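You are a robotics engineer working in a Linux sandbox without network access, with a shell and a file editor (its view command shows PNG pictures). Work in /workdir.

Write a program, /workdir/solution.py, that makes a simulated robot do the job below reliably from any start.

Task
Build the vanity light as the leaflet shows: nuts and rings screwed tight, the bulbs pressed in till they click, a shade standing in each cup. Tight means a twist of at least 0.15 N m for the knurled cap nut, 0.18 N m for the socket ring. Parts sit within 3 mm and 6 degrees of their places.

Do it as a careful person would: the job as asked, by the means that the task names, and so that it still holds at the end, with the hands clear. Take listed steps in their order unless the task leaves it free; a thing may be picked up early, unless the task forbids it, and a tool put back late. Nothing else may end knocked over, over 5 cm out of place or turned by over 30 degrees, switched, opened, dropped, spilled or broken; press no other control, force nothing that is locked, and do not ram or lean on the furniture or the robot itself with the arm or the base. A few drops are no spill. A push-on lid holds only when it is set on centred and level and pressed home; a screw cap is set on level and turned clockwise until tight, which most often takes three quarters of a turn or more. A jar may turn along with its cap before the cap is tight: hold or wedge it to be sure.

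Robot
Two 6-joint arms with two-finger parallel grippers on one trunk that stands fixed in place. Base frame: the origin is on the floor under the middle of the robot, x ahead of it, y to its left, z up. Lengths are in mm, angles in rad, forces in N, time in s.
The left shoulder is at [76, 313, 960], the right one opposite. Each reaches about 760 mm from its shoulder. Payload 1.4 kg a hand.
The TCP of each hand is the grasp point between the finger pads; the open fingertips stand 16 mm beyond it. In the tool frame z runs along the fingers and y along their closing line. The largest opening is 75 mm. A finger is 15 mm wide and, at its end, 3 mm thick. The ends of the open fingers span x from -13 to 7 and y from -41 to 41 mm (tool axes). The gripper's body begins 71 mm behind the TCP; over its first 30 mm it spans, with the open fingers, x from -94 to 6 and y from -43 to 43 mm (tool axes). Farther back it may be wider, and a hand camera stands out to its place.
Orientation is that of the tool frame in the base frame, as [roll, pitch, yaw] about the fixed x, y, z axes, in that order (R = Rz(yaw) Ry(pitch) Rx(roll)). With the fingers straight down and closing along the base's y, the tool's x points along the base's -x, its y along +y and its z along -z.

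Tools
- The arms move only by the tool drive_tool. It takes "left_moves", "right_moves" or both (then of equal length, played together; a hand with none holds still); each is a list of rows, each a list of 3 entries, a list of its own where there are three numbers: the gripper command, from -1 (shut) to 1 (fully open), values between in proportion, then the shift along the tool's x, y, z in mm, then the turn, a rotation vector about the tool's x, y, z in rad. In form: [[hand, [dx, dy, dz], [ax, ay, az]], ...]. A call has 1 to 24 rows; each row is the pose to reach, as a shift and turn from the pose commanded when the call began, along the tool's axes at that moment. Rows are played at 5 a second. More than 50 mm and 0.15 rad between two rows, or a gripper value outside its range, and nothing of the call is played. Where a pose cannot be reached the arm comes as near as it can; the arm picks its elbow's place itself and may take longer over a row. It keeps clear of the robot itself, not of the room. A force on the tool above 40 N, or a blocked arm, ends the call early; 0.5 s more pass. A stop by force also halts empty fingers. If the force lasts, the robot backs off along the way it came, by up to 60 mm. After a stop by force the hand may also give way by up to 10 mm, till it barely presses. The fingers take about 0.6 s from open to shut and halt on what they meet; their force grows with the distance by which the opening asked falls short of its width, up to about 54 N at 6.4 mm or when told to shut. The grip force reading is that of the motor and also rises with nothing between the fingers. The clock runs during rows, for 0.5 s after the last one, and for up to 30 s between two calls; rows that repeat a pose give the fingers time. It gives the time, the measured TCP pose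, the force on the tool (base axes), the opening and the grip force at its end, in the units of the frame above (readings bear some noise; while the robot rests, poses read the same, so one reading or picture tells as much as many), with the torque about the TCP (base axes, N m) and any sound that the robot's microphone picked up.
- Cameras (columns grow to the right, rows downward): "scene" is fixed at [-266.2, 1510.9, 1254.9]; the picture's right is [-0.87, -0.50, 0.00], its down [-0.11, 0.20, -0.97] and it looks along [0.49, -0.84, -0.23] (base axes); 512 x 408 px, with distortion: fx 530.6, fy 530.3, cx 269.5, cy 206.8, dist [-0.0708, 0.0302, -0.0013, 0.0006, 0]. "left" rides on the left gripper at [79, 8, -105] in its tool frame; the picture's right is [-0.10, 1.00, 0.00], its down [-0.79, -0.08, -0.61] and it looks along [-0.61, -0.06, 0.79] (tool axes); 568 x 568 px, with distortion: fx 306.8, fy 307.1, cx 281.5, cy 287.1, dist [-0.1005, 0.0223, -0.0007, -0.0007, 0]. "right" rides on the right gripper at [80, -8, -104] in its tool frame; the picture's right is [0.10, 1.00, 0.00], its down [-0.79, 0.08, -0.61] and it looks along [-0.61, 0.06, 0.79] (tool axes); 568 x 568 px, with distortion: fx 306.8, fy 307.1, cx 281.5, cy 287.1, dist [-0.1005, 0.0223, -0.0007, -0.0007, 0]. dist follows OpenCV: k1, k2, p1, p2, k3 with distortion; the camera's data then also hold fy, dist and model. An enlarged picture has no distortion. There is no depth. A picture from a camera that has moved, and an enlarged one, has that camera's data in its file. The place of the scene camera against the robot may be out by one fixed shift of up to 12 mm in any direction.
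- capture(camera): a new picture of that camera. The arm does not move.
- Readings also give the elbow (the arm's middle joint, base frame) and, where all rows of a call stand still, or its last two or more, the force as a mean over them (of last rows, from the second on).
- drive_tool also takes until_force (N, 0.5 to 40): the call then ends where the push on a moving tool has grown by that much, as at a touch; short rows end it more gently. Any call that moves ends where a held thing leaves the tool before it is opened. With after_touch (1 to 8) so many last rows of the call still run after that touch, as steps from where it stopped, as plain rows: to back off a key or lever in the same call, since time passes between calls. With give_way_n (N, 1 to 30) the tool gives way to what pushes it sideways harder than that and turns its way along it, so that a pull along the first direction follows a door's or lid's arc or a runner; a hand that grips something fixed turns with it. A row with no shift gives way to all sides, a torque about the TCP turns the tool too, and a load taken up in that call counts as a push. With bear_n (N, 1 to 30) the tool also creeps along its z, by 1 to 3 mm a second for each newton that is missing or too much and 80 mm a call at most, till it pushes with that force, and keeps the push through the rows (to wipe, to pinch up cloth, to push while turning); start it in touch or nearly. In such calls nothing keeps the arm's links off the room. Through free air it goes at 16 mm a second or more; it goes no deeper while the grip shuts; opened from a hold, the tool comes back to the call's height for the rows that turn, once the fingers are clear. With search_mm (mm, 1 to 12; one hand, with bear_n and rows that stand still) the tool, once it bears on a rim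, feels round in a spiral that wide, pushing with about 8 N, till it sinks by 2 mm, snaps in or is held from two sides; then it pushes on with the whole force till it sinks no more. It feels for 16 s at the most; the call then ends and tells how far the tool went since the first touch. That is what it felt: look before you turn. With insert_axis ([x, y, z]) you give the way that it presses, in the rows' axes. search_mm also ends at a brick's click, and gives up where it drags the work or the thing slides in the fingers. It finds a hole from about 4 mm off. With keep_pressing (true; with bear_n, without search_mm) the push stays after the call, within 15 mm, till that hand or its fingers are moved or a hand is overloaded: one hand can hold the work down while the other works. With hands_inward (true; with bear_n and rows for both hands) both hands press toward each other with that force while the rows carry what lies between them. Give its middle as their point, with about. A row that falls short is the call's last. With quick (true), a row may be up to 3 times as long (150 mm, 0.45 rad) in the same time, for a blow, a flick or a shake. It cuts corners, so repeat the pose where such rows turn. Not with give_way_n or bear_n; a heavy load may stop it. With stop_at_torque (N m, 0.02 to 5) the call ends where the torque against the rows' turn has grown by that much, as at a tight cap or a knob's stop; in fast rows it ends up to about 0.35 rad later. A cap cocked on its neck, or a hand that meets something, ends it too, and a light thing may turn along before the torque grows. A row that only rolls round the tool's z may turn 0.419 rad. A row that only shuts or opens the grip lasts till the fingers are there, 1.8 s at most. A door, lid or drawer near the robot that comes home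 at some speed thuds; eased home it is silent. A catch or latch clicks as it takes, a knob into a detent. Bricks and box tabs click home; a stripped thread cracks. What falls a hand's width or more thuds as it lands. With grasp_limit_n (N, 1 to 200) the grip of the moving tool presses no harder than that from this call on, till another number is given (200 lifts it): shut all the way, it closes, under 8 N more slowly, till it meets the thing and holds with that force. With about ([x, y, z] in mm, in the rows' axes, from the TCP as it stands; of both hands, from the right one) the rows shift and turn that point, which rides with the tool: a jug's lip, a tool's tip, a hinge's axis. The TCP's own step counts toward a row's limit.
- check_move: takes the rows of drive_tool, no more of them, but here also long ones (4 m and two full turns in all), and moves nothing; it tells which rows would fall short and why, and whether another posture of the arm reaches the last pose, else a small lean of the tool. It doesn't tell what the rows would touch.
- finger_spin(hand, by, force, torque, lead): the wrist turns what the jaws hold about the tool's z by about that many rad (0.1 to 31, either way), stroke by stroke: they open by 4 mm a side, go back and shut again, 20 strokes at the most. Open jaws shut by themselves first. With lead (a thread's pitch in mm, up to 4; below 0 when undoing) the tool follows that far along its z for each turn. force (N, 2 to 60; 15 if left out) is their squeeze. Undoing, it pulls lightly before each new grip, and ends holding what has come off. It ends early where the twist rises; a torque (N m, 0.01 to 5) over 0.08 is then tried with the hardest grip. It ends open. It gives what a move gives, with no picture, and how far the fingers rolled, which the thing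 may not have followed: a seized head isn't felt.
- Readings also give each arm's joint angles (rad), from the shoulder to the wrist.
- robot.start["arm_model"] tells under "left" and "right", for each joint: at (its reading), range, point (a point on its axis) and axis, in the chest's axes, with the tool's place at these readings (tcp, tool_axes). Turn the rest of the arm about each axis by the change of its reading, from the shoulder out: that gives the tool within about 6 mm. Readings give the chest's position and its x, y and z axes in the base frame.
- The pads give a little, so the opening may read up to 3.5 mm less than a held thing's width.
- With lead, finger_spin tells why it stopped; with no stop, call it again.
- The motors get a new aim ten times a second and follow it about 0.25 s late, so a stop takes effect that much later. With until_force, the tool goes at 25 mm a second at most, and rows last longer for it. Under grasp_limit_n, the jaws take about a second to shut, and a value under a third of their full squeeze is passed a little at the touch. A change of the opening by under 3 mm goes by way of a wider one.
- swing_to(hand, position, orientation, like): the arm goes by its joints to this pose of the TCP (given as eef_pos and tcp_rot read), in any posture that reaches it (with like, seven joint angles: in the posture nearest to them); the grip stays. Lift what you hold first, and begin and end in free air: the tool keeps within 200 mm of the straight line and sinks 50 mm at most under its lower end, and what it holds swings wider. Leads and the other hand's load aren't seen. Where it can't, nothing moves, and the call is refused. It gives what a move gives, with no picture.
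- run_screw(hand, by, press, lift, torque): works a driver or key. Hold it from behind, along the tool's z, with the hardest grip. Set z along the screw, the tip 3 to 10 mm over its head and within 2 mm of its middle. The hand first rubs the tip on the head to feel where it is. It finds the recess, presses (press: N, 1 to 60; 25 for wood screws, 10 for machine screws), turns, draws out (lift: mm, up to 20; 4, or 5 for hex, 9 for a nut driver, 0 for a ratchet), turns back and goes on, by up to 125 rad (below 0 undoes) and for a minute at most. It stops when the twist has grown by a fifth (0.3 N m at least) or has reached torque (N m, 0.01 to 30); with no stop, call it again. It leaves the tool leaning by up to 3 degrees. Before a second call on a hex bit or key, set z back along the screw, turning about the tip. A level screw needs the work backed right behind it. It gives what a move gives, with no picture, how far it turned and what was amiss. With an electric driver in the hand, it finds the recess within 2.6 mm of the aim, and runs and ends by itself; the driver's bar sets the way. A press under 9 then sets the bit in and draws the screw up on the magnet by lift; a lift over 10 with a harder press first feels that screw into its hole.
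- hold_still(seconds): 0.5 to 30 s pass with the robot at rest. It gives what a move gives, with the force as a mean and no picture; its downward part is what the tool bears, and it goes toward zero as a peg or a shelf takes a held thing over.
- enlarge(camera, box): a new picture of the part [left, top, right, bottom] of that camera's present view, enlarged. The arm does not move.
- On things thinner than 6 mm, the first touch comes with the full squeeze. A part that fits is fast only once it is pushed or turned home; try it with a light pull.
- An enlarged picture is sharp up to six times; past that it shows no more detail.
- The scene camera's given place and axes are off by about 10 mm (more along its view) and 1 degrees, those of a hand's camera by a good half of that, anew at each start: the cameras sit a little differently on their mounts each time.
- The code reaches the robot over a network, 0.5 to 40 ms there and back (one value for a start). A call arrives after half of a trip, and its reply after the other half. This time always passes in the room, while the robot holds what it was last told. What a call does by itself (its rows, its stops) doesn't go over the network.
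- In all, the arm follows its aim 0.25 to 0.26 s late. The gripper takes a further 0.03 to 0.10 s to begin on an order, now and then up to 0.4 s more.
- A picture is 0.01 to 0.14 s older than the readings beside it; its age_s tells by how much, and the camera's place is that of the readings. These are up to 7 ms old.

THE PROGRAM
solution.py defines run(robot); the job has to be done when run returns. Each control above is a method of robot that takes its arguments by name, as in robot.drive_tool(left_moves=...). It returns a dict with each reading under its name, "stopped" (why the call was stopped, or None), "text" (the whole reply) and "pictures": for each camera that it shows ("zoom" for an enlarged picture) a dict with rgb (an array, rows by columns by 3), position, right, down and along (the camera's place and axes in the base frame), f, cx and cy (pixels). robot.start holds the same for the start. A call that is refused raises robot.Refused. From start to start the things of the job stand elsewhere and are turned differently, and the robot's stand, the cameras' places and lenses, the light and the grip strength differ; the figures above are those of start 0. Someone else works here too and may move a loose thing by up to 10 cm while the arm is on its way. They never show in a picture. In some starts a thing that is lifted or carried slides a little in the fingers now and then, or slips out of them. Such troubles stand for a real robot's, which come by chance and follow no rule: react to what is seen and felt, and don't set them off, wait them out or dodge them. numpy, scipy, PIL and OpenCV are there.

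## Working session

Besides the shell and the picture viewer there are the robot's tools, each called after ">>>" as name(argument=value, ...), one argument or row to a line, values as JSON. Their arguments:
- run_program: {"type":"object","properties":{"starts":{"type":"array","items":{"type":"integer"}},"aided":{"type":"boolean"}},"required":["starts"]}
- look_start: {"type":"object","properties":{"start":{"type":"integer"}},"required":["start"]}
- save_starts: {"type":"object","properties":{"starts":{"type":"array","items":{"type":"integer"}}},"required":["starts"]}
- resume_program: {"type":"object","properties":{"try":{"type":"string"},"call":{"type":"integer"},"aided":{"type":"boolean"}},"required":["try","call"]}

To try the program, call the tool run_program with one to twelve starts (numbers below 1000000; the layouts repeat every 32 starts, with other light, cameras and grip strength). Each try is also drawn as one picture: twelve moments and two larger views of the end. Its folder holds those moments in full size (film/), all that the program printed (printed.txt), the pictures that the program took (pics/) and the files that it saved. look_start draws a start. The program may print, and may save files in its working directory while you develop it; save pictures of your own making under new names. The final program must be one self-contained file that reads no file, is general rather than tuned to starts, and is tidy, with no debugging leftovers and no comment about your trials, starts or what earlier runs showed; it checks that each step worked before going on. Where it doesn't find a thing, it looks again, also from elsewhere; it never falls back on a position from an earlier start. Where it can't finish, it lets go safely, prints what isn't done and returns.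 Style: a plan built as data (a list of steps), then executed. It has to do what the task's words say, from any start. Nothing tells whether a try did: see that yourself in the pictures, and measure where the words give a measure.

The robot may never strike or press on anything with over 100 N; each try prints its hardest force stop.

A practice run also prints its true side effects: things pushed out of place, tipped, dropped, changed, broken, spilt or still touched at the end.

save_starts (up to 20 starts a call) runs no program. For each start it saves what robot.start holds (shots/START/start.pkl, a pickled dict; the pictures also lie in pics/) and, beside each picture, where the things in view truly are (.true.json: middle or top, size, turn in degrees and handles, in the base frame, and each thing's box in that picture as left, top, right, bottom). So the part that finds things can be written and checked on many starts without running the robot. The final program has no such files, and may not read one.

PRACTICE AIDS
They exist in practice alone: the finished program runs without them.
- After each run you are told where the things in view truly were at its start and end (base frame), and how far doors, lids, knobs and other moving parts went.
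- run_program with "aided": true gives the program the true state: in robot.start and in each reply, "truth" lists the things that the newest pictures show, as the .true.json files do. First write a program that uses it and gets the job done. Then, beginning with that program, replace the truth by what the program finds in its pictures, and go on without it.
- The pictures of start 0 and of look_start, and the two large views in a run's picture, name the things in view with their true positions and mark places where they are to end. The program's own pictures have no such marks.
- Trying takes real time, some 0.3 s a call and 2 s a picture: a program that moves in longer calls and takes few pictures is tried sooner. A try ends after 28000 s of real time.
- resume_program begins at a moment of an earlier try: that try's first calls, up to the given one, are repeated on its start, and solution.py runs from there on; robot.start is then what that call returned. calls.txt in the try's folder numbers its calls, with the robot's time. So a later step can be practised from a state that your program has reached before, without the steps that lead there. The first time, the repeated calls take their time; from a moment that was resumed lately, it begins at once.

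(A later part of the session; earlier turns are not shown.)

View /workdir/view/m.png

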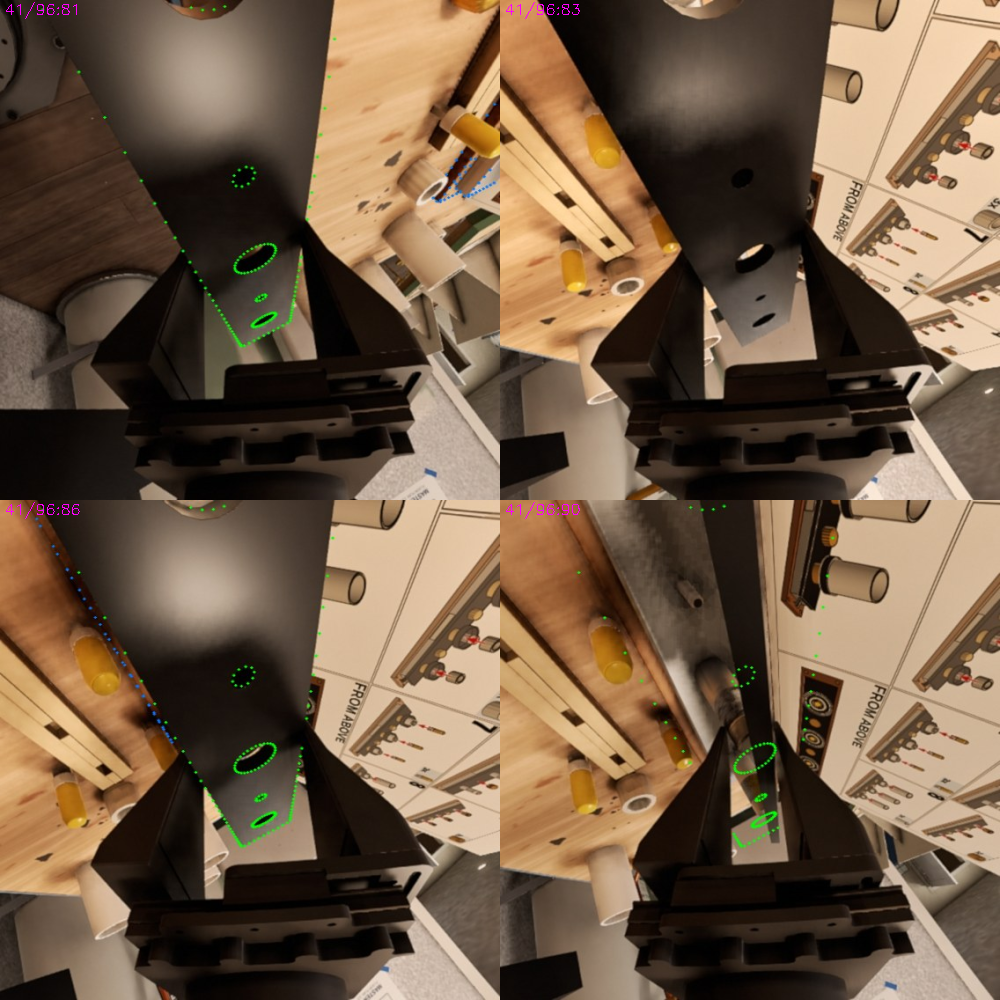

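```bash
cd /workdir/dev; cat src/h_planning.py
```

```text
# --------------------------------------------------------------------------
# Planning: how to hold a part, from where to look, and which way to go
# --------------------------------------------------------------------------

Handling = namedtuple('Handling', 'width heights squeeze')
Fit = namedtuple('Fit', 'clear mouth rest seat slant short beyond astray')
Screwing = namedtuple('Screwing', 'height apart shut')
Choice = namedtuple('Choice', 'cost arm grasp')

# The width between the pads, how high over the part's foot the fingertips may end, and the grip force.
HANDLING = {
    'bar': Handling(56.0, (2.5,), 50),
    'nut': Handling(22.8, (3.0,), 35),
    'sleeve': Handling(29.8, (3.5,), 35),
    'cup': Handling(56.9, (3.0,), 35),
    'ring': Handling(32.3, (8.0, 15.5), 35),
    'bulb': Handling(15.3, (22.0, 29.0, 35.0), 28),
    'shade': Handling(49.1, (48.0, 62.0), 20),
}
# The height of a part's foot on the base: clear of all, where it meets its mouth, where it comes to rest, and at the end.
# Then its slant at the mouth, how far short of it it is set down (past it, if it goes in and not over), how far beyond
# it is dragged, and how far aside it would have to be to sink beside its mouth.
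FITS = {
    'bar': Fit(SOCKET_TOP, SOCKET_TOP, 29.8, 29.8, 0.1, 3.5, 11, 20),
    'nut': Fit(STUD_TOP, STUD_TOP, 45.0, 38.7, 0.18, 3.5, 11, 8),
    'sleeve': Fit(SOCKET_TOP, SOCKET_TOP, 38.7, 38.7, 0.14, 3.5, 11, 14),
    'cup': Fit(SOCKET_TOP, SOCKET_TOP, 58.5, 58.5, 0.14, 3.5, 9, 14),
    'ring': Fit(SOCKET_TOP, SOCKET_TOP, 67.0, 62.6, 0.14, 3.5, 11, 14),
    'bulb': Fit(SOCKET_TOP, SOCKET_TOP, 81.0, 81.0, 0.16, -3.0, 8, 7),
    'shade': Fit(135.0, 74.4, 62.3, 62.3, 0.06, -1.5, 8, 7),
}
# The fingertips' height over the seat, the opening between strokes, and one at which the pads slip before a thread can strip.
SCREWING = {'nut': Screwing(5.0, 32.8, 18.8), 'ring': Screwing(16.5, 47.0, 29.3)}
STROKE_STEP = 0.08
HEADINGS = np.arange(36) * np.pi / 18
LEAST_GAP, HOVER = 1.5, 40.0
DETOUR = 12.0  # what it costs to set a part down and take it anew


def width_of(kind, grasp=np.eye(4)):
    """How wide a part is between the pads: across its axis, or from end to end."""
    return 2 * BOUNDS[kind][0][2] if abs(grasp[2, 1]) > 0.9 else HANDLING[kind].width


def opening_for(kind, grasp=np.eye(4)):
    return min(width_of(kind, grasp) + (10 if abs(grasp[2, 1]) > 0.9 else 16), FULL_OPENING)


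def fingertip_drop(tilt):
    """How far the fingertips reach below the pinch."""
    corners = np.array([(FINGER_FRONT, 0, FINGER[0, 0]), (FINGER[0, 1], 0, FINGER[0, 0])]) - PINCH
    return -(tool_axes(0, tilt)[..., 2, :] @ corners.T).min(-1)


def grasps_of(kind):
    """Tool poses in a part's axes, a row for each way to hold it and a column for each heading, and their costs."""
    if kind == 'bar':
        along, tilt, lean = grid(np.arange(-60, 61, 20), np.arange(0, 0.7, 0.2), np.arange(-4, 5) * 0.13)
        height = HANDLING[kind].heights[0] + fingertip_drop(tilt) - 30 * np.abs(np.tan(lean))
        grasps = pose(np.c_[along, 0 * along, height], tool_axes(0, tilt, lean)) @ pose(-PINCH)
        return pose(rotation=about(UP, HEADINGS[::18])) @ grasps[:, None], np.c_[(along / 30) ** 2 + tilt + 12 * np.abs(lean)]
    tilt, tip, back = grid(np.arange(-14, 15) * 0.15, HANDLING[kind].heights, (0, 5) if kind == 'bulb' else (0,))
    height = tip + fingertip_drop(tilt)
    grasps = pose(np.outer(height, UP), tool_axes(0, tilt)) @ pose(-PINCH - np.outer(back, UP))
    costs = np.c_[(tilt - 0.3) ** 2 + 0.02 * (tip - tip.min()) + back]
    if kind == 'bulb':  # the turn of its tongue shows best from a corner
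        costs = costs + 1.5 * np.cos(2 * HEADINGS) ** 4
    return pose(rotation=about(UP, HEADINGS)) @ grasps[:, None], costs


def end_grasps(kind):
    """Tool poses that hold a lying part by its ends."""
    side, tilt, back = grid([-1, 1], HEADINGS, np.array([0, 1, 2]) * (4 if kind in TWO_WAY else 2.5))
    return pose(BOUNDS[kind][0], about(AHEAD, side * np.pi / 2) @ about(LEFT, tilt)) @ pose(-PINCH - np.outer(back, UP))


GRASPS = {kind: grasps_of(kind) for kind in HANDLING}


def flatness(kind, grasp):
    """The cost of fitting a nut with a hand so flat that its camera can hardly see the lamp."""
    return (kind == 'nut') * 100 * np.maximum(np.arccos(np.clip(-grasp[..., 2, 2], -1, 1)) - 0.75, 0) ** 2


def raised(tool, height):
    """A tool moved up by this much, but square to its closing line."""
    across = tool[..., :3, 1]
    return shifted(tool, height * unit(UP - across * across[..., 2:]))


def from_above(tools):
    return [raised(tools, height) for height in (0, HOVER / 2, HOVER)]


def strain(arm, joints):
    """How awkward a posture is; endless beyond the joints' limits."""
    low, high = arm.limits()
    room = np.minimum(joints - low, high - joints)
    cost = (np.exp(-room / [0.1, 0.1, 0.25, 0.1, 0.15, 0.1]) * [2, 2, 4, 2, 2, 2]).sum(-1)
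    return np.where(room.min(-1) > 0, cost + 0.3 * joints[..., 4] ** 2 + 0.1 * joints[..., 5] ** 2, np.inf)


def spins_of(kind):
    """The turns about its own axis that leave a part looking the same."""
    return pose(rotation=about(UP, HEADINGS[::18 if kind in ('bar', 'bulb') else 1]))


def load_of(arm):
    """Points of what an arm carries, in its tool's axes."""
    return carry(arm.held.anchor, arm.held.shape.skin()[::2]) if arm.held else None


class Planner:
    def __init__(self, scene):
        self.scene = scene

    def costs(self, arm, stages, opening, ample=4.0):
        """The cost of each of some tool poses that are given stage by stage; a gap that is not ample is dear."""
        joints = arm.solve(np.array(stages))
        mishaps = np.exp(-(length(joints[..., None, :] - arm.mishaps) / 0.35) ** 2).sum(-1)
        costs = (strain(arm, joints) + np.minimum(1.2 * mishaps ** 2, 6)).max(0)
        gaps = np.full(costs.shape, FAR_ENOUGH)
        for stage in joints:
            left = np.isfinite(costs) & (gaps > LEAST_GAP)
            if left.any():
                gaps[left] = np.minimum(gaps[left], self.scene.clearance(arm, stage[left], opening, company=False))
        return np.where(gaps > LEAST_GAP, costs + 0.5 * np.maximum(6 - gaps, 0) + 6 * np.maximum(ample - gaps, 0), np.inf)

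    def pinching(self, kind, where, tools, width):
        """The cost of what else would get between fingers that are shut on a part at this pose."""
        faces = np.array([(x, side * width / 2, z) for z, back, _ in FINGER[3:]
                          for x in np.linspace(back, FINGER_FRONT, 7) for side in (-1, 1)])
        others = [thing for thing in self.scene.things if thing.parent not in self.scene.arms
                  and (thing.kind == kind) * 3 <= length((thing.pose() - where)[:3, 3]) < thing.radius + 140]
        return 4 * np.maximum(0.5 - self.scene.gap_at(carry(tools, faces), others).min(-1), 0)

    def grasp_costs(self, kind, where, stages=from_above, grasps=None):
        """For each arm and grasp, the cost of holding a part at this pose."""
        grasps = GRASPS[kind][0] if grasps is None else grasps
        tools, sample = where @ grasps, grasps.reshape(-1, 4, 4)[0]
        slope = 1 if kind == 'bar' else 0.5 if abs(sample[2, 1]) > 0.9 else 0.2
        level = (np.abs(tools[..., 2, 1]) < slope) & (tools[..., 2, 2] < -0.3)
        shut_tips = carry(tools, FINGER[0, 0] * UP + np.outer([-0.5, 0.5], LEFT) * width_of(kind, sample))
        level &= self.scene.gap_at(shut_tips, [self.scene.table]).min(-1) > LEAST_GAP
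        costs = np.full((2,) + level.shape, np.inf)
        for i, arm in enumerate(self.scene.arms):
            costs[i, level] = self.costs(arm, stages(tools[level]), opening_for(kind, sample)) if level.any() else np.inf
        usable = np.isfinite(costs).any(0)
        if usable.any():
            costs[:, usable] += self.pinching(kind, where, tools[usable], width_of(kind, sample))
        return costs

    def placement(self, kind, x):
        """The lowest pose at which a part has to be held for its place, and the tool's stages on the way there."""
        fit = FITS[kind]
        lowest = fit.rest + (14 if kind == 'bar' else 0)
        slant = pose(PINCH, about(-LEFT, 0 if kind == 'bar' else fit.slant)) @ pose(-PINCH)

        def stages(tools):
            rises = np.linspace(0, fit.clear + 12 - lowest, 4)
            return [shifted(tools, rise * UP) for rise in rises] + [shifted(tools, (fit.mouth - lowest) * UP) @ slant]
        return self.scene.base.pose() @ pose((x, 0, lowest)), stages

    def placing(self, kind, x):
        """For each arm and grasp, the cost of bringing a part to its place."""
        return self.grasp_costs(kind, *self.placement(kind, x)) + flatness(kind, GRASPS[kind][0])

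    def match(self, kind, picking, placing):
        """The best arm and grasp for both ends of a carry."""
        grasps, costs = GRASPS[kind]
        shifts = range(0, grasps.shape[1], grasps.shape[1] // len(spins_of(kind)))
        totals = costs + picking + 1.5 * np.min([np.roll(placing, shift, -1) for shift in shifts], 0)
        side, row, column = np.unravel_index(totals.argmin(), totals.shape)
        return Choice(totals.min(), self.scene.arms[side], grasps[row, column])

    def choose(self, kind, places):
        """The part for the first of these places, so that the others are served well too, and how to take it."""
        parts = [part for part in self.scene.loose() if part.kind == kind]
        if not parts:
            raise Trouble(f'no {kind} is in sight')
        picking = {part: self.grasp_costs(kind, part.pose()) for part in parts}
        placing = [self.placing(kind, x) for x in places[:len(parts)]]
        direct = {part: [self.match(kind, picking[part], costs) for costs in placing] for part in parts}
        part = min(permutations(parts, len(placing)), key=lambda order: sum(
            min(direct[part][i].cost, DETOUR if np.isfinite(picking[part]).any() else 9 * DETOUR / (i + 1))
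            for i, part in enumerate(order)))[0]
        best = direct[part][0]
        if best.cost > DETOUR:
            best = min(best, self.detour(part, placing[0]), key=lambda option: option.cost)
        return part, best

    def endwise(self, part):
        """The best way to take a lying part by its ends."""
        grasps = end_grasps(part.kind)
        tools = part.pose() @ grasps
        costs = self.grasp_costs(part.kind, part.pose(), grasps=grasps) + 3 * tools[:, 2, 2] + 0.3 * carry(tools, PINCH[None])[:, 0, 2] - 0.3 * part.middle()[2]
        side, best = np.unravel_index(costs.argmin(), costs.shape)
        return Choice(costs.min() if part.kind not in ('bar', 'shade') else np.inf, self.scene.arms[side], grasps[best])

    def detour(self, part, placing):
        """The best way to take a part to a free spot from which it can go on."""
        picking, best = self.grasp_costs(part.kind, part.pose()), Choice(np.inf, None, None)
        for _, there, onward in self.stopovers(part, part.pose(), placing) if np.isfinite(picking).any() else ():
            first = self.match(part.kind, picking, there)
            best = min(best, first._replace(cost=first.cost + onward + DETOUR / 2), key=lambda option: option.cost)
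        return best

    def hemmed_in(self, needed):
        """The loose parts that will be in the way or out of reach when the lamp has grown up to their turn."""
        anchors, found = {part: part.anchor for part in self.scene.loose()}, []
        for kind in dict.fromkeys(kind for kind, _ in needed):
            seats = dict(zip((part for part in anchors if part.kind == kind), (x for key, x in needed if key == kind)))
            for part, x in seats.items():
                part.anchor = pose((x, 0, FITS[kind].seat))
            for part in seats if kind != 'bar' else ():
                seat, part.anchor = part.anchor, anchors[part]
                under_bar = (np.abs(carry(part.anchor, part.shape.skin())[:, :2]) < [168, 31]).all(1).any()
                if under_bar or self.grasp_costs(kind, part.pose()).min() > DETOUR:
                    found.append(part)
                part.anchor = seat
        for part, anchor in anchors.items():
            part.anchor = anchor
        return found

    def spots(self, kind):
        """A few free places on the table; the bar's jut out over the edge."""
        if kind == 'bar':
            ahead, aside, yaws = grid([14, 40, 70], np.arange(-100, 101, 25), [np.pi / 2])
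        else:
            ahead, aside, yaws = grid(np.arange(45, 220, 25), np.arange(-300, 301, 25), [0])
        places = self.scene.table.pose() @ pose(np.c_[ahead, aside, 0 * ahead], about(UP, yaws))
        room = self.scene.room_at(carry(places, SHAPES[kind].skin()[::4])).min(1)
        merit = np.minimum(room, 60) - 0.15 * length(places[:, :2, 3] - [400, 0]) - 0.5 * ahead * (kind == 'bar')
        room[places[:, 0, 3] < 265] = 0
        chosen = []
        for i in np.argsort(-merit):
            if room[i] > 8 and len(chosen) < 8 and all(length(places[i, :3, 3] - other[:3, 3]) > 45 for other in chosen):
                chosen.append(places[i])
        return chosen

    def stopovers(self, part, was, placing):
        """Ways to leave a part on the table, each with the grasp costs there and the cost of the carry onward.

        A part that was not upright may also be laid on its side.
        """
        kind, rests = part.kind, pose(rotation=about(UP, HEADINGS[:18:6] if part.kind == 'bulb' else [0]))
        if was[2, 2] < 0.95:
            lying = tipped(kind, np.pi / 2) @ pose(rotation=about(UP, np.arctan2(was[2, 1], -was[2, 0])))
            rests = [*rests, *pose(rotation=about(UP, HEADINGS[::3])) @ lying]
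        self.scene.things.remove(part)
        spots = [place @ rest for place in self.spots(kind) for rest in rests]
        options = [(spot, self.grasp_costs(kind, spot)) for spot in spots
                   if self.scene.room_at(carry(spot, part.shape.skin()[::4])).min() > 6]
        self.scene.things.append(part)
        return [(spot, there, min(self.match(kind, there, placing).cost, DETOUR * (5 - spot[2, 2]))) for spot, there in options]

    def best_spin(self, arm, where, stages=from_above):
        """The cost and the best turn about its axis for bringing the carried part to a pose."""
        kind, grasp = arm.held.kind, inverse(arm.held.anchor)
        spins = spins_of(kind)
        costs = self.costs(arm, stages(where @ spins @ grasp), opening_for(kind, grasp), 2.0)
        costs += self.pinching(kind, where, where @ spins @ grasp, width_of(kind, grasp))
        return costs.min(), spins[costs.argmin()]

    def stroke(self, kind, x):
        """The arm and the tool poses on the base, in clockwise order, of a long clear stroke round a threaded part."""
        tilts, headings = np.arange(-0.15, 1.25, 0.1)[:, None], np.pi / 2 - np.arange(-30, 31) * STROKE_STEP
        heights = FITS[kind].seat + SCREWING[kind].height + fingertip_drop(tilts)
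        tools = pose(x * AHEAD + heights[..., None] * UP, tool_axes(headings, tilts)) @ pose(-PINCH)
        options = []
        for arm in self.scene.arms:
            costs = self.costs(arm, [self.scene.base.pose() @ tools], SCREWING[kind].apart, 2.5)
            reach = self.costs(arm, from_above(self.scene.base.pose() @ tools[:, ::2]), SCREWING[kind].apart, 2.5)
            for count in range(2, 13):
                worst = np.lib.stride_tricks.sliding_window_view(costs, 2 * count + 1, 1).max(2)[:, ::2]
                totals = 25 / count + 0.5 * worst + 0.2 * reach[:, :worst.shape[1]]
                row, first = np.unravel_index(totals.argmin(), totals.shape)
                options.append((totals.min(), arm, tools[row, 2 * first:2 * (first + count) + 1]))
        cost, arm, tools = min(options, key=lambda option: option[0])
        if not np.isfinite(cost):
            raise Trouble(f'there is no room to turn the {kind}')
        return arm, tools

    def viewpoint(self, arm, target, heading, slant, distance, lowest):
        """Joints from which the camera looks at a point about as asked, or None."""
        swing, dip, stretch = grid(np.linspace(-0.6, 0.6, 9), np.linspace(-0.3, 0.45, 6), np.linspace(-0.2, 0.4, 5))
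        axes = tool_axes(heading + swing, slant + dip - 0.21)
        eyes = target - (distance * (1 + stretch))[:, None] * tool_axes(heading + swing, slant + dip)[..., 2]
        tools = pose(eyes - axes @ arm.camera.anchor[:3, 3], axes)
        joints = arm.solve(tools)
        costs = swing ** 2 + 2 * dip ** 2 + 4 * stretch ** 2 + 0.05 * strain(arm, joints)
        order = [i for i in np.argsort(costs) if np.isfinite(costs[i]) and tools[i, 2, 3] > lowest and tools[i, 0, 3] > 290]
        for some in np.array_split(order, len(order) // 20 + 1) if order else ():
            good = self.scene.clearance(arm, joints[some], FULL_OPENING) > 25
            if good.any():
                return joints[some[good.argmax()]]
        return None

    @staticmethod
    def drawn_back(arm, joints, height, back):
        """The postures of an arm that rises to a height and then comes nearer to its mount."""
        tool = arm.pose(joints)
        tool = shifted(tool, max(height - tool[2, 3], 0) * UP)
        inward = unit((arm.mount.pose() - tool)[:3, 3] * [1, 1, 0])
        least_bend, (low, high) = min(joints[2] - STRAIGHT_ELBOW, arm.least_bend() + 0.24), arm.limits()
        postures = arm.solve(shifted(tool, np.outer([0, back], inward)), least_bend)
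        return list(np.clip(postures, np.minimum(low, joints), np.maximum(high, joints)))

    def way(self, arm, target):
        """The shortest clear path of a few simple ones, or None."""
        paths = [[arm.joints, target]]
        for height, back, forth in zip(*grid(TABLE_HEIGHT + np.array([0, 90, 130, 180, 240, 310]), *[(0, 70, 160)] * 2)):
            paths.append([arm.joints] + self.drawn_back(arm, arm.joints, height, back)
                         + self.drawn_back(arm, target, height, forth)[::-1] + [target])
        opening, load = max(arm.opening, 10), load_of(arm)
        ends = self.scene.clearance(arm, np.array([arm.joints, target]), opening, load)
        paths.sort(key=lambda path: row_sizes(np.array(path)).sum())
        for room, path in product((20, 10, 4), paths):
            samples = spaced(path, 14)
            gone = np.cumsum(row_sizes(np.vstack([arm.joints, samples])))
            needed = np.minimum(room, np.minimum(ends[0] + room / 200 * gone, ends[1] + room / 200 * (gone[-1] - gone)) - 4)
            if all((self.scene.clearance(arm, samples[first::3], opening, load) > needed[first::3]).all()
                   for first in range(min(3, len(samples)))):
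                return path[1:]
        return None
```

```bash
cd /workdir/dev; cat src/b_shapes.py; cat src/e_arm.py
```

```text
# --------------------------------------------------------------------------
# Shapes: solids for clearance and for what hides what, edges for the cameras
# --------------------------------------------------------------------------

SKIN = 0.4  # an edge point is not hidden by the solid that it lies on
CIRCLE = about(UP, np.linspace(0, 2 * np.pi, 32, endpoint=False))[:, :2, 0]


class Tube:
    """An upright cylinder, hollow if it has a bore."""

    def __init__(self, radius, low, high, bore=-np.inf, at=(0, 0)):
        self.radius, self.low, self.high, self.bore, self.at = radius, low, high, bore, np.array(at)
        self.corners = np.array([(*spoke, z) for spoke in radius * CIRCLE[::2] + at for z in (low, high)])

    def distance(self, points):
        radial = length(points[..., :2] - self.at)
        side = np.maximum(radial - self.radius, self.bore - radial)
        end = np.maximum(points[..., 2] - self.high, self.low - points[..., 2])
        return np.hypot(np.maximum(side, 0), np.maximum(end, 0)) + np.minimum(np.maximum(side, end), 0)

    def hides(self, points, eye):
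        sight = eye - points + 1e-9
        ends = (np.array([[self.low + SKIN], [self.high - SKIN]]) - points[:, 2]) / sight[:, 2]
        enter, leave = np.maximum(ends.min(0), 0), np.minimum(ends.max(0), 1)
        start, way = points[:, :2] - self.at, sight[:, :2]
        nearest = np.clip(-(start * way).sum(1) / (way * way).sum(1), enter, leave)
        radial = length(start + np.array([enter, leave, nearest])[..., None] * way)
        return (enter < leave) & (radial[2] < self.radius - SKIN) & (radial.max(0) > self.bore + SKIN)


class Hull:
    """The convex solid around some corners."""

    def __init__(self, corners):
        planes = np.unique(ConvexHull(corners).equations.round(5) + 0.0, axis=0)
        self.normals, self.offsets, self.corners = planes[:, :3], planes[:, 3], np.array(corners)

    def distance(self, points):
        outside = points @ self.normals.T + self.offsets
        return length(np.maximum(outside, 0)) + np.minimum(outside.max(-1), 0)

    def hides(self, points, eye):
        closing = (eye - points) @ self.normals.T + 1e-9
        crossing = -(points @ self.normals.T + self.offsets + SKIN) / closing
        return np.where(closing < 0, crossing, 0).max(1).clip(0) < np.where(closing > 0, crossing, 1).min(1).clip(None, 1)


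def corners_of(low, high):
    return np.stack(np.meshgrid(*zip(low, high), indexing='ij'), -1).reshape(8, 3).astype(float)


class Shape:
    """A body made of solids, with sample points on the edges that it shows."""

    def __init__(self):
        self.solids = []
        self.points = np.zeros((0, 3))
        self.tangents = np.zeros((0, 3))
        self.walls = np.zeros((0, 4))  # points on the axes of round walls, and their radii
        self.domes = []

    def edge(self, points, tangents):
        self.points = np.vstack([self.points, points])
        self.tangents = np.vstack([self.tangents, np.broadcast_to(tangents, points.shape)])
        return self

    def line(self, start, end, count):
        way = np.subtract(end, start, dtype=float)
        return self.edge(start + np.outer((np.arange(count) + 0.5) / count, way), unit(way))

    def circle(self, radius, z, x=0, count=32):
        spokes = about(UP, (np.arange(count) + 0.5) * 2 * np.pi / count)
        return self.edge(spokes[..., 0] * radius + [x, 0, z], spokes[..., 1])

    def wall(self, radius, low, high, x=0, count=10):
        heights = low + (high - low) * (np.arange(count) + 0.5) / count
        self.walls = np.vstack([self.walls, [(x, 0, z, radius) for z in heights]])
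        return self

    def dome(self, radius, low, rise):
        self.domes.append((low * UP, np.array([radius, radius, rise])))
        return self.solid(Tube(radius * 0.7, low - 1, low + rise * 0.72))

    def solid(self, solid):
        self.solids.append(solid)
        return self

    def tube(self, radius, bore, height):
        self.circle(radius, height).circle(bore, height).circle(radius, 0).wall(radius, 0, height)
        return self.solid(Tube(radius, 0, height, bore))

    def box(self, half_x, half_y, low, high, counts):
        corners = corners_of((-half_x, -half_y, low), (half_x, half_y, high))
        for step, count in zip((4, 2, 1), counts):
            for i in range(8):
                if not i & step:
                    self.line(corners[i], corners[i + step], count)
        return self.solid(Hull(corners))

    def edges(self, eye):
        """Points and tangents of the edges and outlines, as seen from the eye."""
        centres, radius = self.walls[:, :3], self.walls[:, 3:]
        sight = eye - centres
        half_angle = np.arccos(np.minimum(radius[:, 0] / length(sight[:, :2]), 1))
        points, tangents = [self.points], [self.tangents]
        for side in (1, -1):
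            angle = np.arctan2(sight[:, 1], sight[:, 0]) + side * half_angle
            points.append(centres + radius * np.c_[np.cos(angle), np.sin(angle), 0 * angle])
            tangents.append(0 * centres + UP)
        for centre, radii in self.domes:
            sight = (eye - centre) / radii
            first = unit(np.cross(sight, UP))
            spokes = CIRCLE @ [first, unit(np.cross(sight, first))]
            rim = sight / (sight @ sight) + spokes * np.sqrt(max(1 - 1 / (sight @ sight), 0))
            points.append((centre + rim * radii)[rim[:, 2] > 0])
            tangents.append(unit(np.cross(sight, spokes) * radii)[rim[:, 2] > 0])
        return np.vstack(points), np.vstack(tangents)

    def skin(self):
        """Points all over the shape's outside."""
        return np.vstack([self.points] + [self.edges(1e4 * way)[0][len(self.points):] for way in (AHEAD, LEFT)])

    def bounds(self):
        """Middle and radius of a ball around the shape."""
        skin = self.skin()
        middle = (skin.min(0) + skin.max(0)) / 2
        return middle, length(np.vstack([skin] + [solid.corners for solid in self.solids]) - middle).max()

    def distance(self, points):
        return np.min([solid.distance(points) for solid in self.solids], 0)

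    def hides(self, points, eye):
        return np.any([solid.hides(points, eye) for solid in self.solids], 0)


SOCKETS, STUDS = (-110.0, 0.0, 110.0), (-55.0, 55.0)
RACK_TOP, PAN_TOP, STUD_TOP, SOCKET_TOP = 12.8, 29.1, 49.5, 91.4
BAR_THICKNESS, SLEEVE_HEIGHT, CUP_FLOOR, TONGUE = 8.8, 19.7, 3.8, 12.3


def base_shape():
    base = Shape().box(182, 34, 0, 11.4, (36, 10, 2)).box(159.7, 24.45, 11.4, PAN_TOP, (36, 8, 3))
    for x in SOCKETS:
        base.solid(Tube(10.45, PAN_TOP, SOCKET_TOP, at=(x, 0)))
        base.wall(10.4, PAN_TOP, 57, x, 8).wall(10.45, 81, SOCKET_TOP, x, 6)
        base.circle(10.45, SOCKET_TOP, x).circle(10.45, 81, x, 20)
        for side in (-1, 1):
            base.line((x - 6.2, side * 2.7, SOCKET_TOP), (x + 6.2, side * 2.7, SOCKET_TOP), 4)
            base.line((x + side * 6.2, -2.7, SOCKET_TOP), (x + side * 6.2, 2.7, SOCKET_TOP), 2)
    for x in STUDS:
        base.solid(Tube(2.85, PAN_TOP, STUD_TOP, at=(x, 0))).wall(2.85, PAN_TOP, STUD_TOP, x, 8)
    return base


def bar_shape():
    bar = Shape().box(165, 28, 0, BAR_THICKNESS, (36, 10, 2))
    for x in SOCKETS:
        bar.circle(11.2, BAR_THICKNESS, x)
    for x in STUDS:
        bar.circle(3.8, BAR_THICKNESS, x, 10)
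    return bar


def bulb_shape():
    bulb = Shape().box(6.35, 2.3, 0.15, TONGUE, (6, 3, 7)).solid(Tube(7.8, TONGUE, 45.9))
    bulb.circle(7.93, TONGUE, count=20).circle(7.7, 21, count=20).wall(7.93, TONGUE, 21, count=4)
    return bulb.wall(7.64, 21, 45.9).dome(7.64, 45.9, 7.4)


def table_shape():
    """The table top; its origin is the middle of the near edge."""
    table = Shape().solid(Hull(corners_of((0, -340, -45), (900, 340, 0))))
    return table.line((0, -330, 0), (0, 330, 0), 120).line((0, 340, 0), (500, 340, 0), 30).line(
        (0, -340, 0), (500, -340, 0), 30)


def leaflet_shape(side):
    """One half of the leaflet on its stand; its origin is the lower corner."""
    profile = [(0, 0), (150, 280), (450, 280), (450, 0)]
    half = Shape().solid(Hull([(x, y, z) for x, z in profile for y in (0, -side * 240)]))
    return half.line((0, 0, 0), (107, 0, 200), 40).line((0, 0, 1), (0, -side * 80, 1), 24)


def fingers_shape():
    """The outline of the open fingers as their own camera sees it, in tool axes."""
    fingers = Shape()
    corners = np.array([(-36.2, 0, -26), (-16, 0, 4.6), (-5.5, 0, 16), (7, 0, 16), (7, 2.3, 16), (7, 7.1, -10.6), (7, 13.3, -26)])
    for side in (-1, 1):
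        outline = (corners + 37.5 * LEFT) * [1, side, 1]
        for start, end, count in zip(outline, outline[1:], (14, 6, 4, 1, 16, 8)):
            fingers.line(start, end, count)
    return fingers.solid(Tube(1, -80, -79))


SHAPES = {
    'fingers': fingers_shape(),
    'base': base_shape(),
    'table': table_shape(),
    'left leaflet': leaflet_shape(1),
    'right leaflet': leaflet_shape(-1),
    'rack': Shape().box(78, 14.9, 0, RACK_TOP, (24, 8, 3)),
    'bar': bar_shape(),
    'nut': Shape().circle(9.9, 0).circle(11.15, 1.5).wall(11.3, 1.5, 14.1).solid(Tube(11.3, 1.5, 14.1)).dome(10.7, 14.1, 5.2),
    'sleeve': Shape().tube(14.9, 11.26, SLEEVE_HEIGHT),
    'cup': Shape().tube(28.45, 26.3, 15.85).circle(11.3, CUP_FLOOR).solid(Tube(28, 0, CUP_FLOOR, 11.3)),
    'ring': Shape().tube(16.15, 10.83, 25.6),
    'bulb': bulb_shape(),
    'shade': Shape().tube(24.54, 20.8, 84.6),
}
FOOT_RADIUS = {'nut': 11.4, 'sleeve': 14.9, 'cup': 28.5, 'ring': 16.2, 'bulb': 7.9, 'shade': 24.6}
TWO_WAY = ('sleeve', 'ring', 'shade')  # these look the same upside down
BOUNDS = {kind: shape.bounds() for kind, shape in SHAPES.items()}

# A finger in tool axes, level by level: z, x of its back edge, thickness.
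FINGER = np.array([(16, -5, 3), (11, -10, 3.6), (5, -15, 4.8), (-2, -22, 6.6), (-10, -29, 9), (-19, -37, 12),
                   (-29, -45, 16), (-40, -59, 21), (-52, -88, 25), (-64, -95, 25)], float)
FINGER_FRONT = 7.0
PINCH = np.array([-1.0, 0.0, 8.0])  # where the axis of a held part crosses the pads
FULL_OPENING = 75.0


def hand_balls():
    """Balls that fill a hand: x, y, z, radius, and the side of the finger they move with."""
    balls = []
    for z, back, thickness in FINGER:
        along = np.linspace(back, FINGER_FRONT, int((FINGER_FRONT - back) / 14) + 3)
        for side in (-1, 1):
            balls += [(x, side * thickness, z, 0, side) for x in along]
            balls += [(x, 0, z, 0, side) for x in (back, FINGER_FRONT)]
    balls += [(x, y, -83, 15, 0) for x in np.linspace(-82, -6, 5) for y in np.linspace(-31, 31, 4)]
    balls += [(-44, 0, z, 35, 0) for z in (-110, -140, -170)]
    balls += [(x, 0, -112, 7, 0) for x in (0, 15, 30, 45, 60)]
    return np.array(balls + [(81, 0, -108, 20, 0)], float)


HAND_BALLS = hand_balls()
SPARE_ROOM = np.clip(-HAND_BALLS[:, 2] / 25, 0, 3)  # the hand is known best at its fingertips


def hand_shape(opening):
    """The solids of a hand that can block a camera's view."""
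    hand = Shape().solid(Hull(corners_of((-97, -46, -100), (9, 46, -62)))).solid(Tube(36, -240, -90, at=(-44, 0)))
    for side in (-1, 1):
        hand.solid(Hull([(x, side * (opening / 2 + y), z + 1.5) for z, back, thickness in FINGER[[0, 7, 9]]
                         for x in (back - 2, FINGER_FRONT + 2) for y in (0.5, thickness + 2)]))
    return hand


# Balls along the forearm and wrist: their shares of the six joints' points, and the radius.
LINK_BALLS = np.array([(0, 0, 1 - share, share, 0, 0, 42) for share in np.linspace(0, 1, 6)]
                      + [(0, 0, 0, 0.5, 0.5, 0, 45), (0, 0, 0, 0, 1, 0, 45)])
BULKY_HAND = np.array([(-44, 0, -135, 55), (-75, 0, -65, 80), (-20, 0, -60, 75), (-5, 0, -5, 60), (75, 0, -105, 40)])


# --------------------------------------------------------------------------
# One arm: where it truly is, and how to move it in spite of its friction
# --------------------------------------------------------------------------

OFFSET_SPREAD = np.array([0.015, 0.015, 0.015, 0.045, 0.045, 0.045])
SAG = np.array([1, 1, 0.7, 8.5, 12, 4]) / 1000  # rad per N m, beyond what the motors read
SAG_SPREAD = np.array([0.5, 0.5, 0.8, 3, 5, 7]) / 1000
WOBBLE_SPREAD = np.array([0.0011, 0.0013, 0.0016, 0.002, 0.002, 0.002])  # play and reading noise
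FRICTION_LAG = np.array([4.5, 24, 16, 15, 11, 11]) / 1000  # how far a moving joint trails its aim
RESTING_LAG = np.array([0, -3, -3, 0, 0, 0]) / 1000
STIFFNESS = np.array([80, 80, 80, 10, 10, 10])  # N m per rad
SHOULDER = np.array([0, 1, 0, 0, 0, 0]) * 0.1
SMOOTH_JOINTS = np.array([1, 0, 0, 1, 1, 1]) * 0.1  # the shoulder and the elbow stick and then jump
FOLDING = np.array([0, -0.5, 1, -0.5, 0, 0])  # draws the hand straight in
WEIGHTS = {'bar': 1.8, 'shade': 0.8}
ROW_SHIFT, ROW_TURN, ROW_CREEP, ROWS_PER_CALL = 48.0, 0.145, 0.011, 24


def spaced(waypoints, pace):
    """Joints along a path, one set a row, at most `pace` mm apart and slower at both ends."""
    waypoints = np.array(waypoints)
    fine = np.vstack([waypoints[:1]] + [np.linspace(a, b, 9)[1:] for a, b in zip(waypoints, waypoints[1:])])
    travel = np.r_[0, np.cumsum(row_sizes(fine) + 1e-9)]
    rows = int(travel[-1] / pace) + 2
    speed = np.minimum(1, np.minimum(np.arange(rows) + 1, rows - np.arange(rows)) / 2)
    marks = np.cumsum(speed) / speed.sum() * travel[-1]
    return np.array([np.interp(marks, travel, column) for column in fine.T]).T


def row_sizes(path):
    """The tool's steps along a path of joints; a turn counts like the shift that takes as long."""
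    tools = chain(path)[0]
    steps = inverse(tools[:-1]) @ tools[1:]
    turns = Rotation.from_matrix(steps[:, :3, :3]).magnitude()
    return np.maximum(length(steps[:, :3, 3]), turns * ROW_SHIFT / ROW_TURN)


class Arm:
    """`joints` are as read and `aim` as commanded; `pose` is the tool's believed true pose."""

    def __init__(self, robot, side, belief):
        self.robot, self.side, self.belief = robot, side, belief
        self.sign = 1 if side == 'left' else -1
        self.given_mount = pose((60, 300 * self.sign, 960))
        self.mount = Frame(belief, self.given_mount, (12, 7, 7, 0.01, 0.014, 0.003))
        self.block = belief.enrol(self, 18)
        self.errors = np.outer([0, 1, 0], SAG)  # offset, sag and wobble of each joint
        belief.renew(self.block, np.diag(np.r_[OFFSET_SPREAD, SAG_SPREAD, WOBBLE_SPREAD] ** 2))
        self.joints, self.opening = self.read_joints(robot.start), robot.start[side + '_grip_width']
        self.aim, self.grip = self.joints, FULL_OPENING
        self.held, self.partner, self.calibrated = None, None, False
        self.refused = np.zeros((0, 6))  # postures beyond which the robot would not go
        self.mishaps = np.zeros((0, 6))  # postures in which the present step went wrong
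        picture = robot.start['pictures'][side]
        axes = Rotation.from_matrix(np.c_[picture['right'], picture['down'], picture['along']]).as_matrix()
        lens = self.pose() @ inverse(self.given_pose(self.joints)) @ pose(picture['position'], axes)
        self.wide = View(picture, self)
        self.camera = Frame(belief, lens, (4, 4, 10, 0.006, 0.006, 0.006), self, lens)

    # Where the arm is

    def given_pose(self, joints):
        return self.given_mount @ chain(joints)[0]

    def stretch(self):
        """The motors make up for the wrist's offset by reaching out this share of a link, less so near full reach."""
        return 0.9 * self.errors[0, 3]

    def least_bend(self):
        return max(0.16, 2 * abs(self.stretch()) ** 0.5)

    def hidden_bend(self, joints):
        """How much straighter the elbow is than it reads; this can only change slowly."""
        bend = joints[..., 2] - STRAIGHT_ELBOW
        return (bend - np.sqrt(np.maximum(bend ** 2 - 4 * self.stretch(), 0))) / 2

    def limits(self):
        return JOINT_LOW + np.eye(6)[2] * self.least_bend(), JOINT_HIGH

    def true_joints(self, joints):
        offset, sag, wobble = self.errors
        bend = np.maximum(joints[..., 2:3] - STRAIGHT_ELBOW, 0.9 * self.least_bend())
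        return joints + offset + sag * gravity_torques(joints) + wobble + FOLDING * 2 * self.stretch() ** 2 / bend ** 3

    def pose(self, joints=None):
        return self.mount.pose() @ chain(self.true_joints(self.joints if joints is None else joints))[0]

    def solve(self, tool, least_bend=0.0):
        """The joint readings at which the tool truly has this pose."""
        joints = true = joints_for(inverse(self.mount.pose()) @ tool, least_bend)
        for _ in range(3):
            joints = joints + true - self.true_joints(joints)
        return joints

    def bulk(self, joints):
        """Centres and radii of a few large balls that hold the whole arm."""
        tool, points, _ = chain(self.true_joints(joints))
        centres = np.concatenate([LINK_BALLS[:, :6] @ points, carry(tool, BULKY_HAND[:, :3])], -2)
        return carry(self.mount.pose(), centres), np.r_[LINK_BALLS[:, 6], BULKY_HAND[:, 3]]

    def balls(self, joints, opening, load=None):
        """Centres and radii of many small balls that fill the arm and its load."""
        tool, points, _ = chain(self.true_joints(joints))
        load = np.zeros((0, 3)) if load is None else load
        hand = np.vstack([HAND_BALLS[:, :3] + np.outer(HAND_BALLS[:, 4], LEFT) * opening / 2, load])
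        centres = np.concatenate([LINK_BALLS[:, :6] @ points, carry(tool, hand)], -2)
        radii = np.r_[LINK_BALLS[:, 6], HAND_BALLS[:, 3] + SPARE_ROOM, np.zeros(len(load))]
        return carry(self.mount.pose(), centres), radii

    def twists(self, joints):
        return adjoint(self.mount.pose()) @ joint_twists(self.true_joints(joints))

    def trimmed(self, riding, wanted, tolerances, leeway):
        """Joints that bring a frame riding on the tool near a pose; each joint moves only by about its leeway."""
        joints = self.joints
        for _ in range(3):
            at = self.pose(joints) @ riding
            slopes = adjoint(pose(-at[:3, 3])) @ self.twists(joints) / np.c_[tolerances]
            gone = slopes @ (joints - self.joints) + difference(wanted, at) / tolerances
            slopes = slopes * leeway
            joints = self.joints + leeway * np.linalg.solve(slopes.T @ slopes + np.eye(6), slopes.T @ gone)
        return joints

    def sensitivity(self):
        result, twists = self.mount.sensitivity(), self.twists(self.joints)
        result[:, self.block] += np.hstack([twists, twists * gravity_torques(self.joints), twists])
        return result

    def absorb(self, step):
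        self.errors += step.reshape(3, 6)

    def read_joints(self, reply):
        """The joints that fit both the angle readings and the pose reading."""
        angles = np.array(reply[self.side + '_joint angles'])[[0, 1, 3, 4, 5, 6]]
        joints = (angles - np.array([0, 0, 1, 1, 1, 0]) * np.pi / 2) * [-self.sign, 1, 1, 1, self.sign, self.sign]
        axes = Rotation.from_euler('xyz', reply[self.side + '_tcp_rot']).as_matrix()
        tool, scale = chain(joints)[0], np.repeat([0.003, 1], 3)
        miss = twist_of(inverse(self.given_mount @ tool) @ pose(reply[self.side + '_eef_pos'], axes)) * scale
        slopes = scale[:, None] * (adjoint(inverse(tool)) @ joint_twists(joints))
        return joints + np.linalg.solve(slopes.T @ slopes + np.eye(6), slopes.T @ miss)

    def assume(self, joints, opening):
        """Takes the arm to be at these joints; the farther it went, the more its wobble changed."""
        moved = length(joints - self.joints)
        keep = np.exp(-moved / 0.3 - min(40 * moved, 0.16))
        self.belief.renew(slice(self.block.stop - 6, self.block.stop), np.diag(WOBBLE_SPREAD ** 2), keep)
        self.errors[2] *= keep
        self.joints, self.opening = joints, opening

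    def doubt(self):
        """Allows for the arm being farther from where it is believed than is usual."""
        wobble = slice(self.block.stop - 6, self.block.stop)
        self.belief.covariance[wobble, wobble] += np.diag(4 * WOBBLE_SPREAD) ** 2

    def note(self, reply):
        self.assume(self.read_joints(reply), reply[self.side + '_grip_width'])
        self.reply = reply

    # How it moves

    def rows(self, aims, grips):
        """The rows of drive_tool that lead from the present aim through these."""
        steps = [twist_of(step) for step in inverse(chain(self.aim)[0]) @ chain(aims)[0]]
        return [[2 * grip / FULL_OPENING - 1, step[:3].tolist(), step[3:].tolist()] for grip, step in zip(grips, steps)]

    def too_far(self, aims):
        """For each step from one of these aims to the next, whether it needs more than one row."""
        return (row_sizes(aims) > ROW_SHIFT) | (np.abs(np.diff(self.hidden_bend(aims))) > ROW_CREEP)

    def drive(self, aims, grips=None, **options):
        """Commands these joints and openings, a row each; by default the grip stays."""
        rows = np.c_[np.vstack([self.aim, aims]), np.r_[self.grip, [self.grip] * len(aims) if grips is None else grips]]
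        rows[:, 2] = np.maximum(rows[:, 2], STRAIGHT_ELBOW + self.least_bend() - 0.11)
        while (long := np.flatnonzero(self.too_far(rows[:, :6]))).size:
            rows = np.insert(rows, long + 1, (rows[long] + rows[long + 1]) / 2, 0)
        for some in np.array_split(rows[1:], (len(rows) - 2) // ROWS_PER_CALL + 1):
            reply = self.robot.drive_tool(**{self.side + '_moves': self.rows(some[:, :6], some[:, 6])}, **options)
            self.note(reply)
            self.partner.note(reply)
            self.aim, self.grip = some[-1, :6], some[-1, 6]
            if self.held:
                self.held.clicked |= any(sound in reply['text'] for sound in ('snap', 'click'))
                self.held.clicked &= 'heard: pop' not in reply['text']
            if 'out of reach' in reply['text']:
                self.refused = np.vstack([self.refused, self.joints])
            if reply['stopped'] or 'out of reach' in reply['text']:
                self.catch_up()
                self.partner.catch_up()
                if 'left the tool' in reply['text']:
                    raise Slip(f'the {self.side} hand lost its hold')
                raise Trouble(f'the {self.side} arm was stopped: {reply["stopped"] or "out of reach"}')

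    def catch_up(self):
        """Commands the arm to just where it is, as a stop leaves the commanded pose unknown."""
        self.aim = self.joints
        position, orientation, angles = (list(self.reply[f'{self.side}_{name}']) for name in ('eef_pos', 'tcp_rot', 'joint angles'))
        with suppress(self.robot.Refused):
            self.note(self.robot.swing_to(hand=self.side, position=position, orientation=orientation, like=angles))

    def lead(self, joints, force):
        """How far the aim has to lie beyond these joints to bear the load and press with a force."""
        if not self.held:
            return RESTING_LAG
        slopes = self.slopes(self.held.anchor[:3, 3], joints)
        return RESTING_LAG + (force + WEIGHTS.get(self.held.kind, 0.2) * UP) @ slopes / 1000 / STIFFNESS

    def aims(self, path, force=0.0):
        """The aims that make the readings follow these joints: each moving joint is led by its friction lag."""
        at, way, aims = self.joints, np.zeros(6), []
        for joints in path:
            moving = np.abs(joints - at) > 0.0005
            way, at = np.where(moving, np.sign(joints - at), way), np.where(moving, joints, at)
            aims.append(joints + way * FRICTION_LAG + self.lead(joints, force))
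        return aims

    def follow(self, path, force=0.0, rest=1):
        aims = self.aims(path, force)
        self.drive(aims + aims[-1:] * rest)

    def go(self, waypoints, pace=36.0, **options):
        self.follow(spaced([self.joints] + list(waypoints), pace), **options)

    def glide(self, tool, pace=10.0, rest=2, **options):
        """Goes straight to a tool pose."""
        start = self.pose()
        step = twist_of(inverse(start) @ tool)
        self.go(self.solve(start @ twisted(np.outer(np.linspace(0, 1, 5)[1:], step))), pace, rest=rest, **options)

    def steady(self, joints):
        """Shakes the smooth joints free of their friction, ever less, so that they come to rest as asked."""
        joints = np.where(SMOOTH_JOINTS, joints, self.joints)
        shake = np.outer(np.r_[np.linspace(2.0, 0.7, 14) * np.resize([1, 1, -1, -1], 14), 0], FRICTION_LAG * (SMOOTH_JOINTS > 0))
        self.drive(joints + self.lead(joints, 0) + shake)

    def slopes(self, point, joints):
        """How a point that rides on the tool moves with each joint."""
        return (adjoint(pose(-carry(self.pose(joints), point))) @ self.twists(joints))[:3]

    def shoulder_turn(self, depth, joints=None):
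        """The change of the joints by which the shoulder alone lowers the tool."""
        return -depth / self.slopes(PINCH, self.joints if joints is None else joints)[2, 1] * (SHOULDER > 0)

    def before_sinking(self, tool, depth):
        joints = self.solve(tool)
        return self.pose(joints - self.shoulder_turn(depth, joints))

    def sink(self, depth):
        """Lowers the tool by the shoulder alone, and pushes on if friction holds it back."""
        goal = self.joints + self.shoulder_turn(depth)
        self.follow(np.linspace(self.joints, goal, 4)[1:])
        for _ in range(4):
            missing = ((self.pose() - self.pose(goal)) @ pose(PINCH))[2, 3]
            if missing < 1.5:
                return
            self.drive([self.aim + self.shoulder_turn(min(missing, 4))] * 2)

    def drag(self, start, way, distance, push):
        """Sets the carried part down at a posture and slides it along a level way, pushing lightly and shaking."""
        slopes = self.slopes(self.held.anchor[:3, 3], start)
        self.steady(start)
        landed = start + self.lead(start, 0) + FRICTION_LAG * (SHOULDER > 0)
        pushing = start + self.lead(start, -push * UP) + FRICTION_LAG * (SHOULDER > 0)
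        onward = np.linalg.pinv(slopes * [1, 1, 0, 1, 0, 0]) @ way
        sway = FRICTION_LAG * [1.6, 0, 0, 0, 1.6 * np.sign(slopes[:, 0] @ slopes[:, 4]), 1.3]
        sliding = pushing + np.outer(np.linspace(0, distance, 17), onward) + np.outer(np.resize([1, 1, -1, -1], 17), sway)
        self.drive(np.vstack([np.linspace(self.aim, landed, 5)[1:], np.linspace(landed, pushing, 4)[1:], sliding]))

    def wriggle(self, joints, force=0.0):
        """Goes to a posture and pushes down there, while the wrist shakes the carried part free of friction and ledges."""
        share = np.minimum(np.arange(1, 13) / 8, 1)
        lag = np.sign((joints - self.joints).round(3)) * FRICTION_LAG * (SMOOTH_JOINTS == 0)
        lag[1] = FRICTION_LAG[1] if force else lag[1]
        lead = self.lead(joints, -force * UP) + lag
        shake = np.outer([1.6, 1.6, -1.6, -1.6] * 2 + [1.2, -1.2, 0, 0], FRICTION_LAG * (SMOOTH_JOINTS > 0))
        leads = lead + np.outer(np.maximum(1 - 2 * share, 0), self.aim - self.joints - lead)
        self.drive(self.joints + np.outer(share, joints - self.joints) + leads + shake)

    def twist(self):
        """The torque that resists a clockwise turn, seen from above, with the joints' friction in it."""
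        return self.reply[self.side + '_wrist_torque'][2]

    def turn_shut(self, path, opening):
        """Shuts the fingers and follows a path; returns the twist at its end, endless if they slipped."""
        aims = [self.aim] + self.aims(spaced(path, 46))
        try:
            self.drive(aims + aims[-1:], [opening] * (len(aims) + 1), grasp_limit_n=200)
        except Slip:
            return np.inf
        return self.twist()

    def release(self, opening, path=()):
        """Stops pushing, opens the fingers and then follows a path."""
        for _ in range(3):
            aims = self.aims([self.joints, self.joints, *path])
            try:
                return self.drive(aims, [self.grip] + [min(opening, FULL_OPENING)] * (len(aims) - 1))
            except Slip:
                self.grip = min(opening, FULL_OPENING)

    def set_grip(self, opening, force=None):
        self.grip = float(np.clip(opening, 0, FULL_OPENING))
        self.drive([self.aim], **({'grasp_limit_n': force} if force else {}))

    # What it sees

    def picture(self):
        return View(self.robot.capture(camera=self.side)['pictures'][self.side], self)

    def close_up(self, point, span):
        """An enlarged picture of `span` mm around a point."""
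        seen, wide = carry(inverse(self.camera.pose()), point), self.wide
        half = np.clip(wide.focal[0] * span / 2 / length(seen), wide.size[0] / 12, wide.size[0] / 2 - 1)
        middle = np.clip(wide.project(seen), half, wide.size - half)
        box = np.r_[middle - half, middle + half].round().tolist()
        return View(self.robot.enlarge(camera=self.side, box=box)['pictures']['zoom'], self)
```

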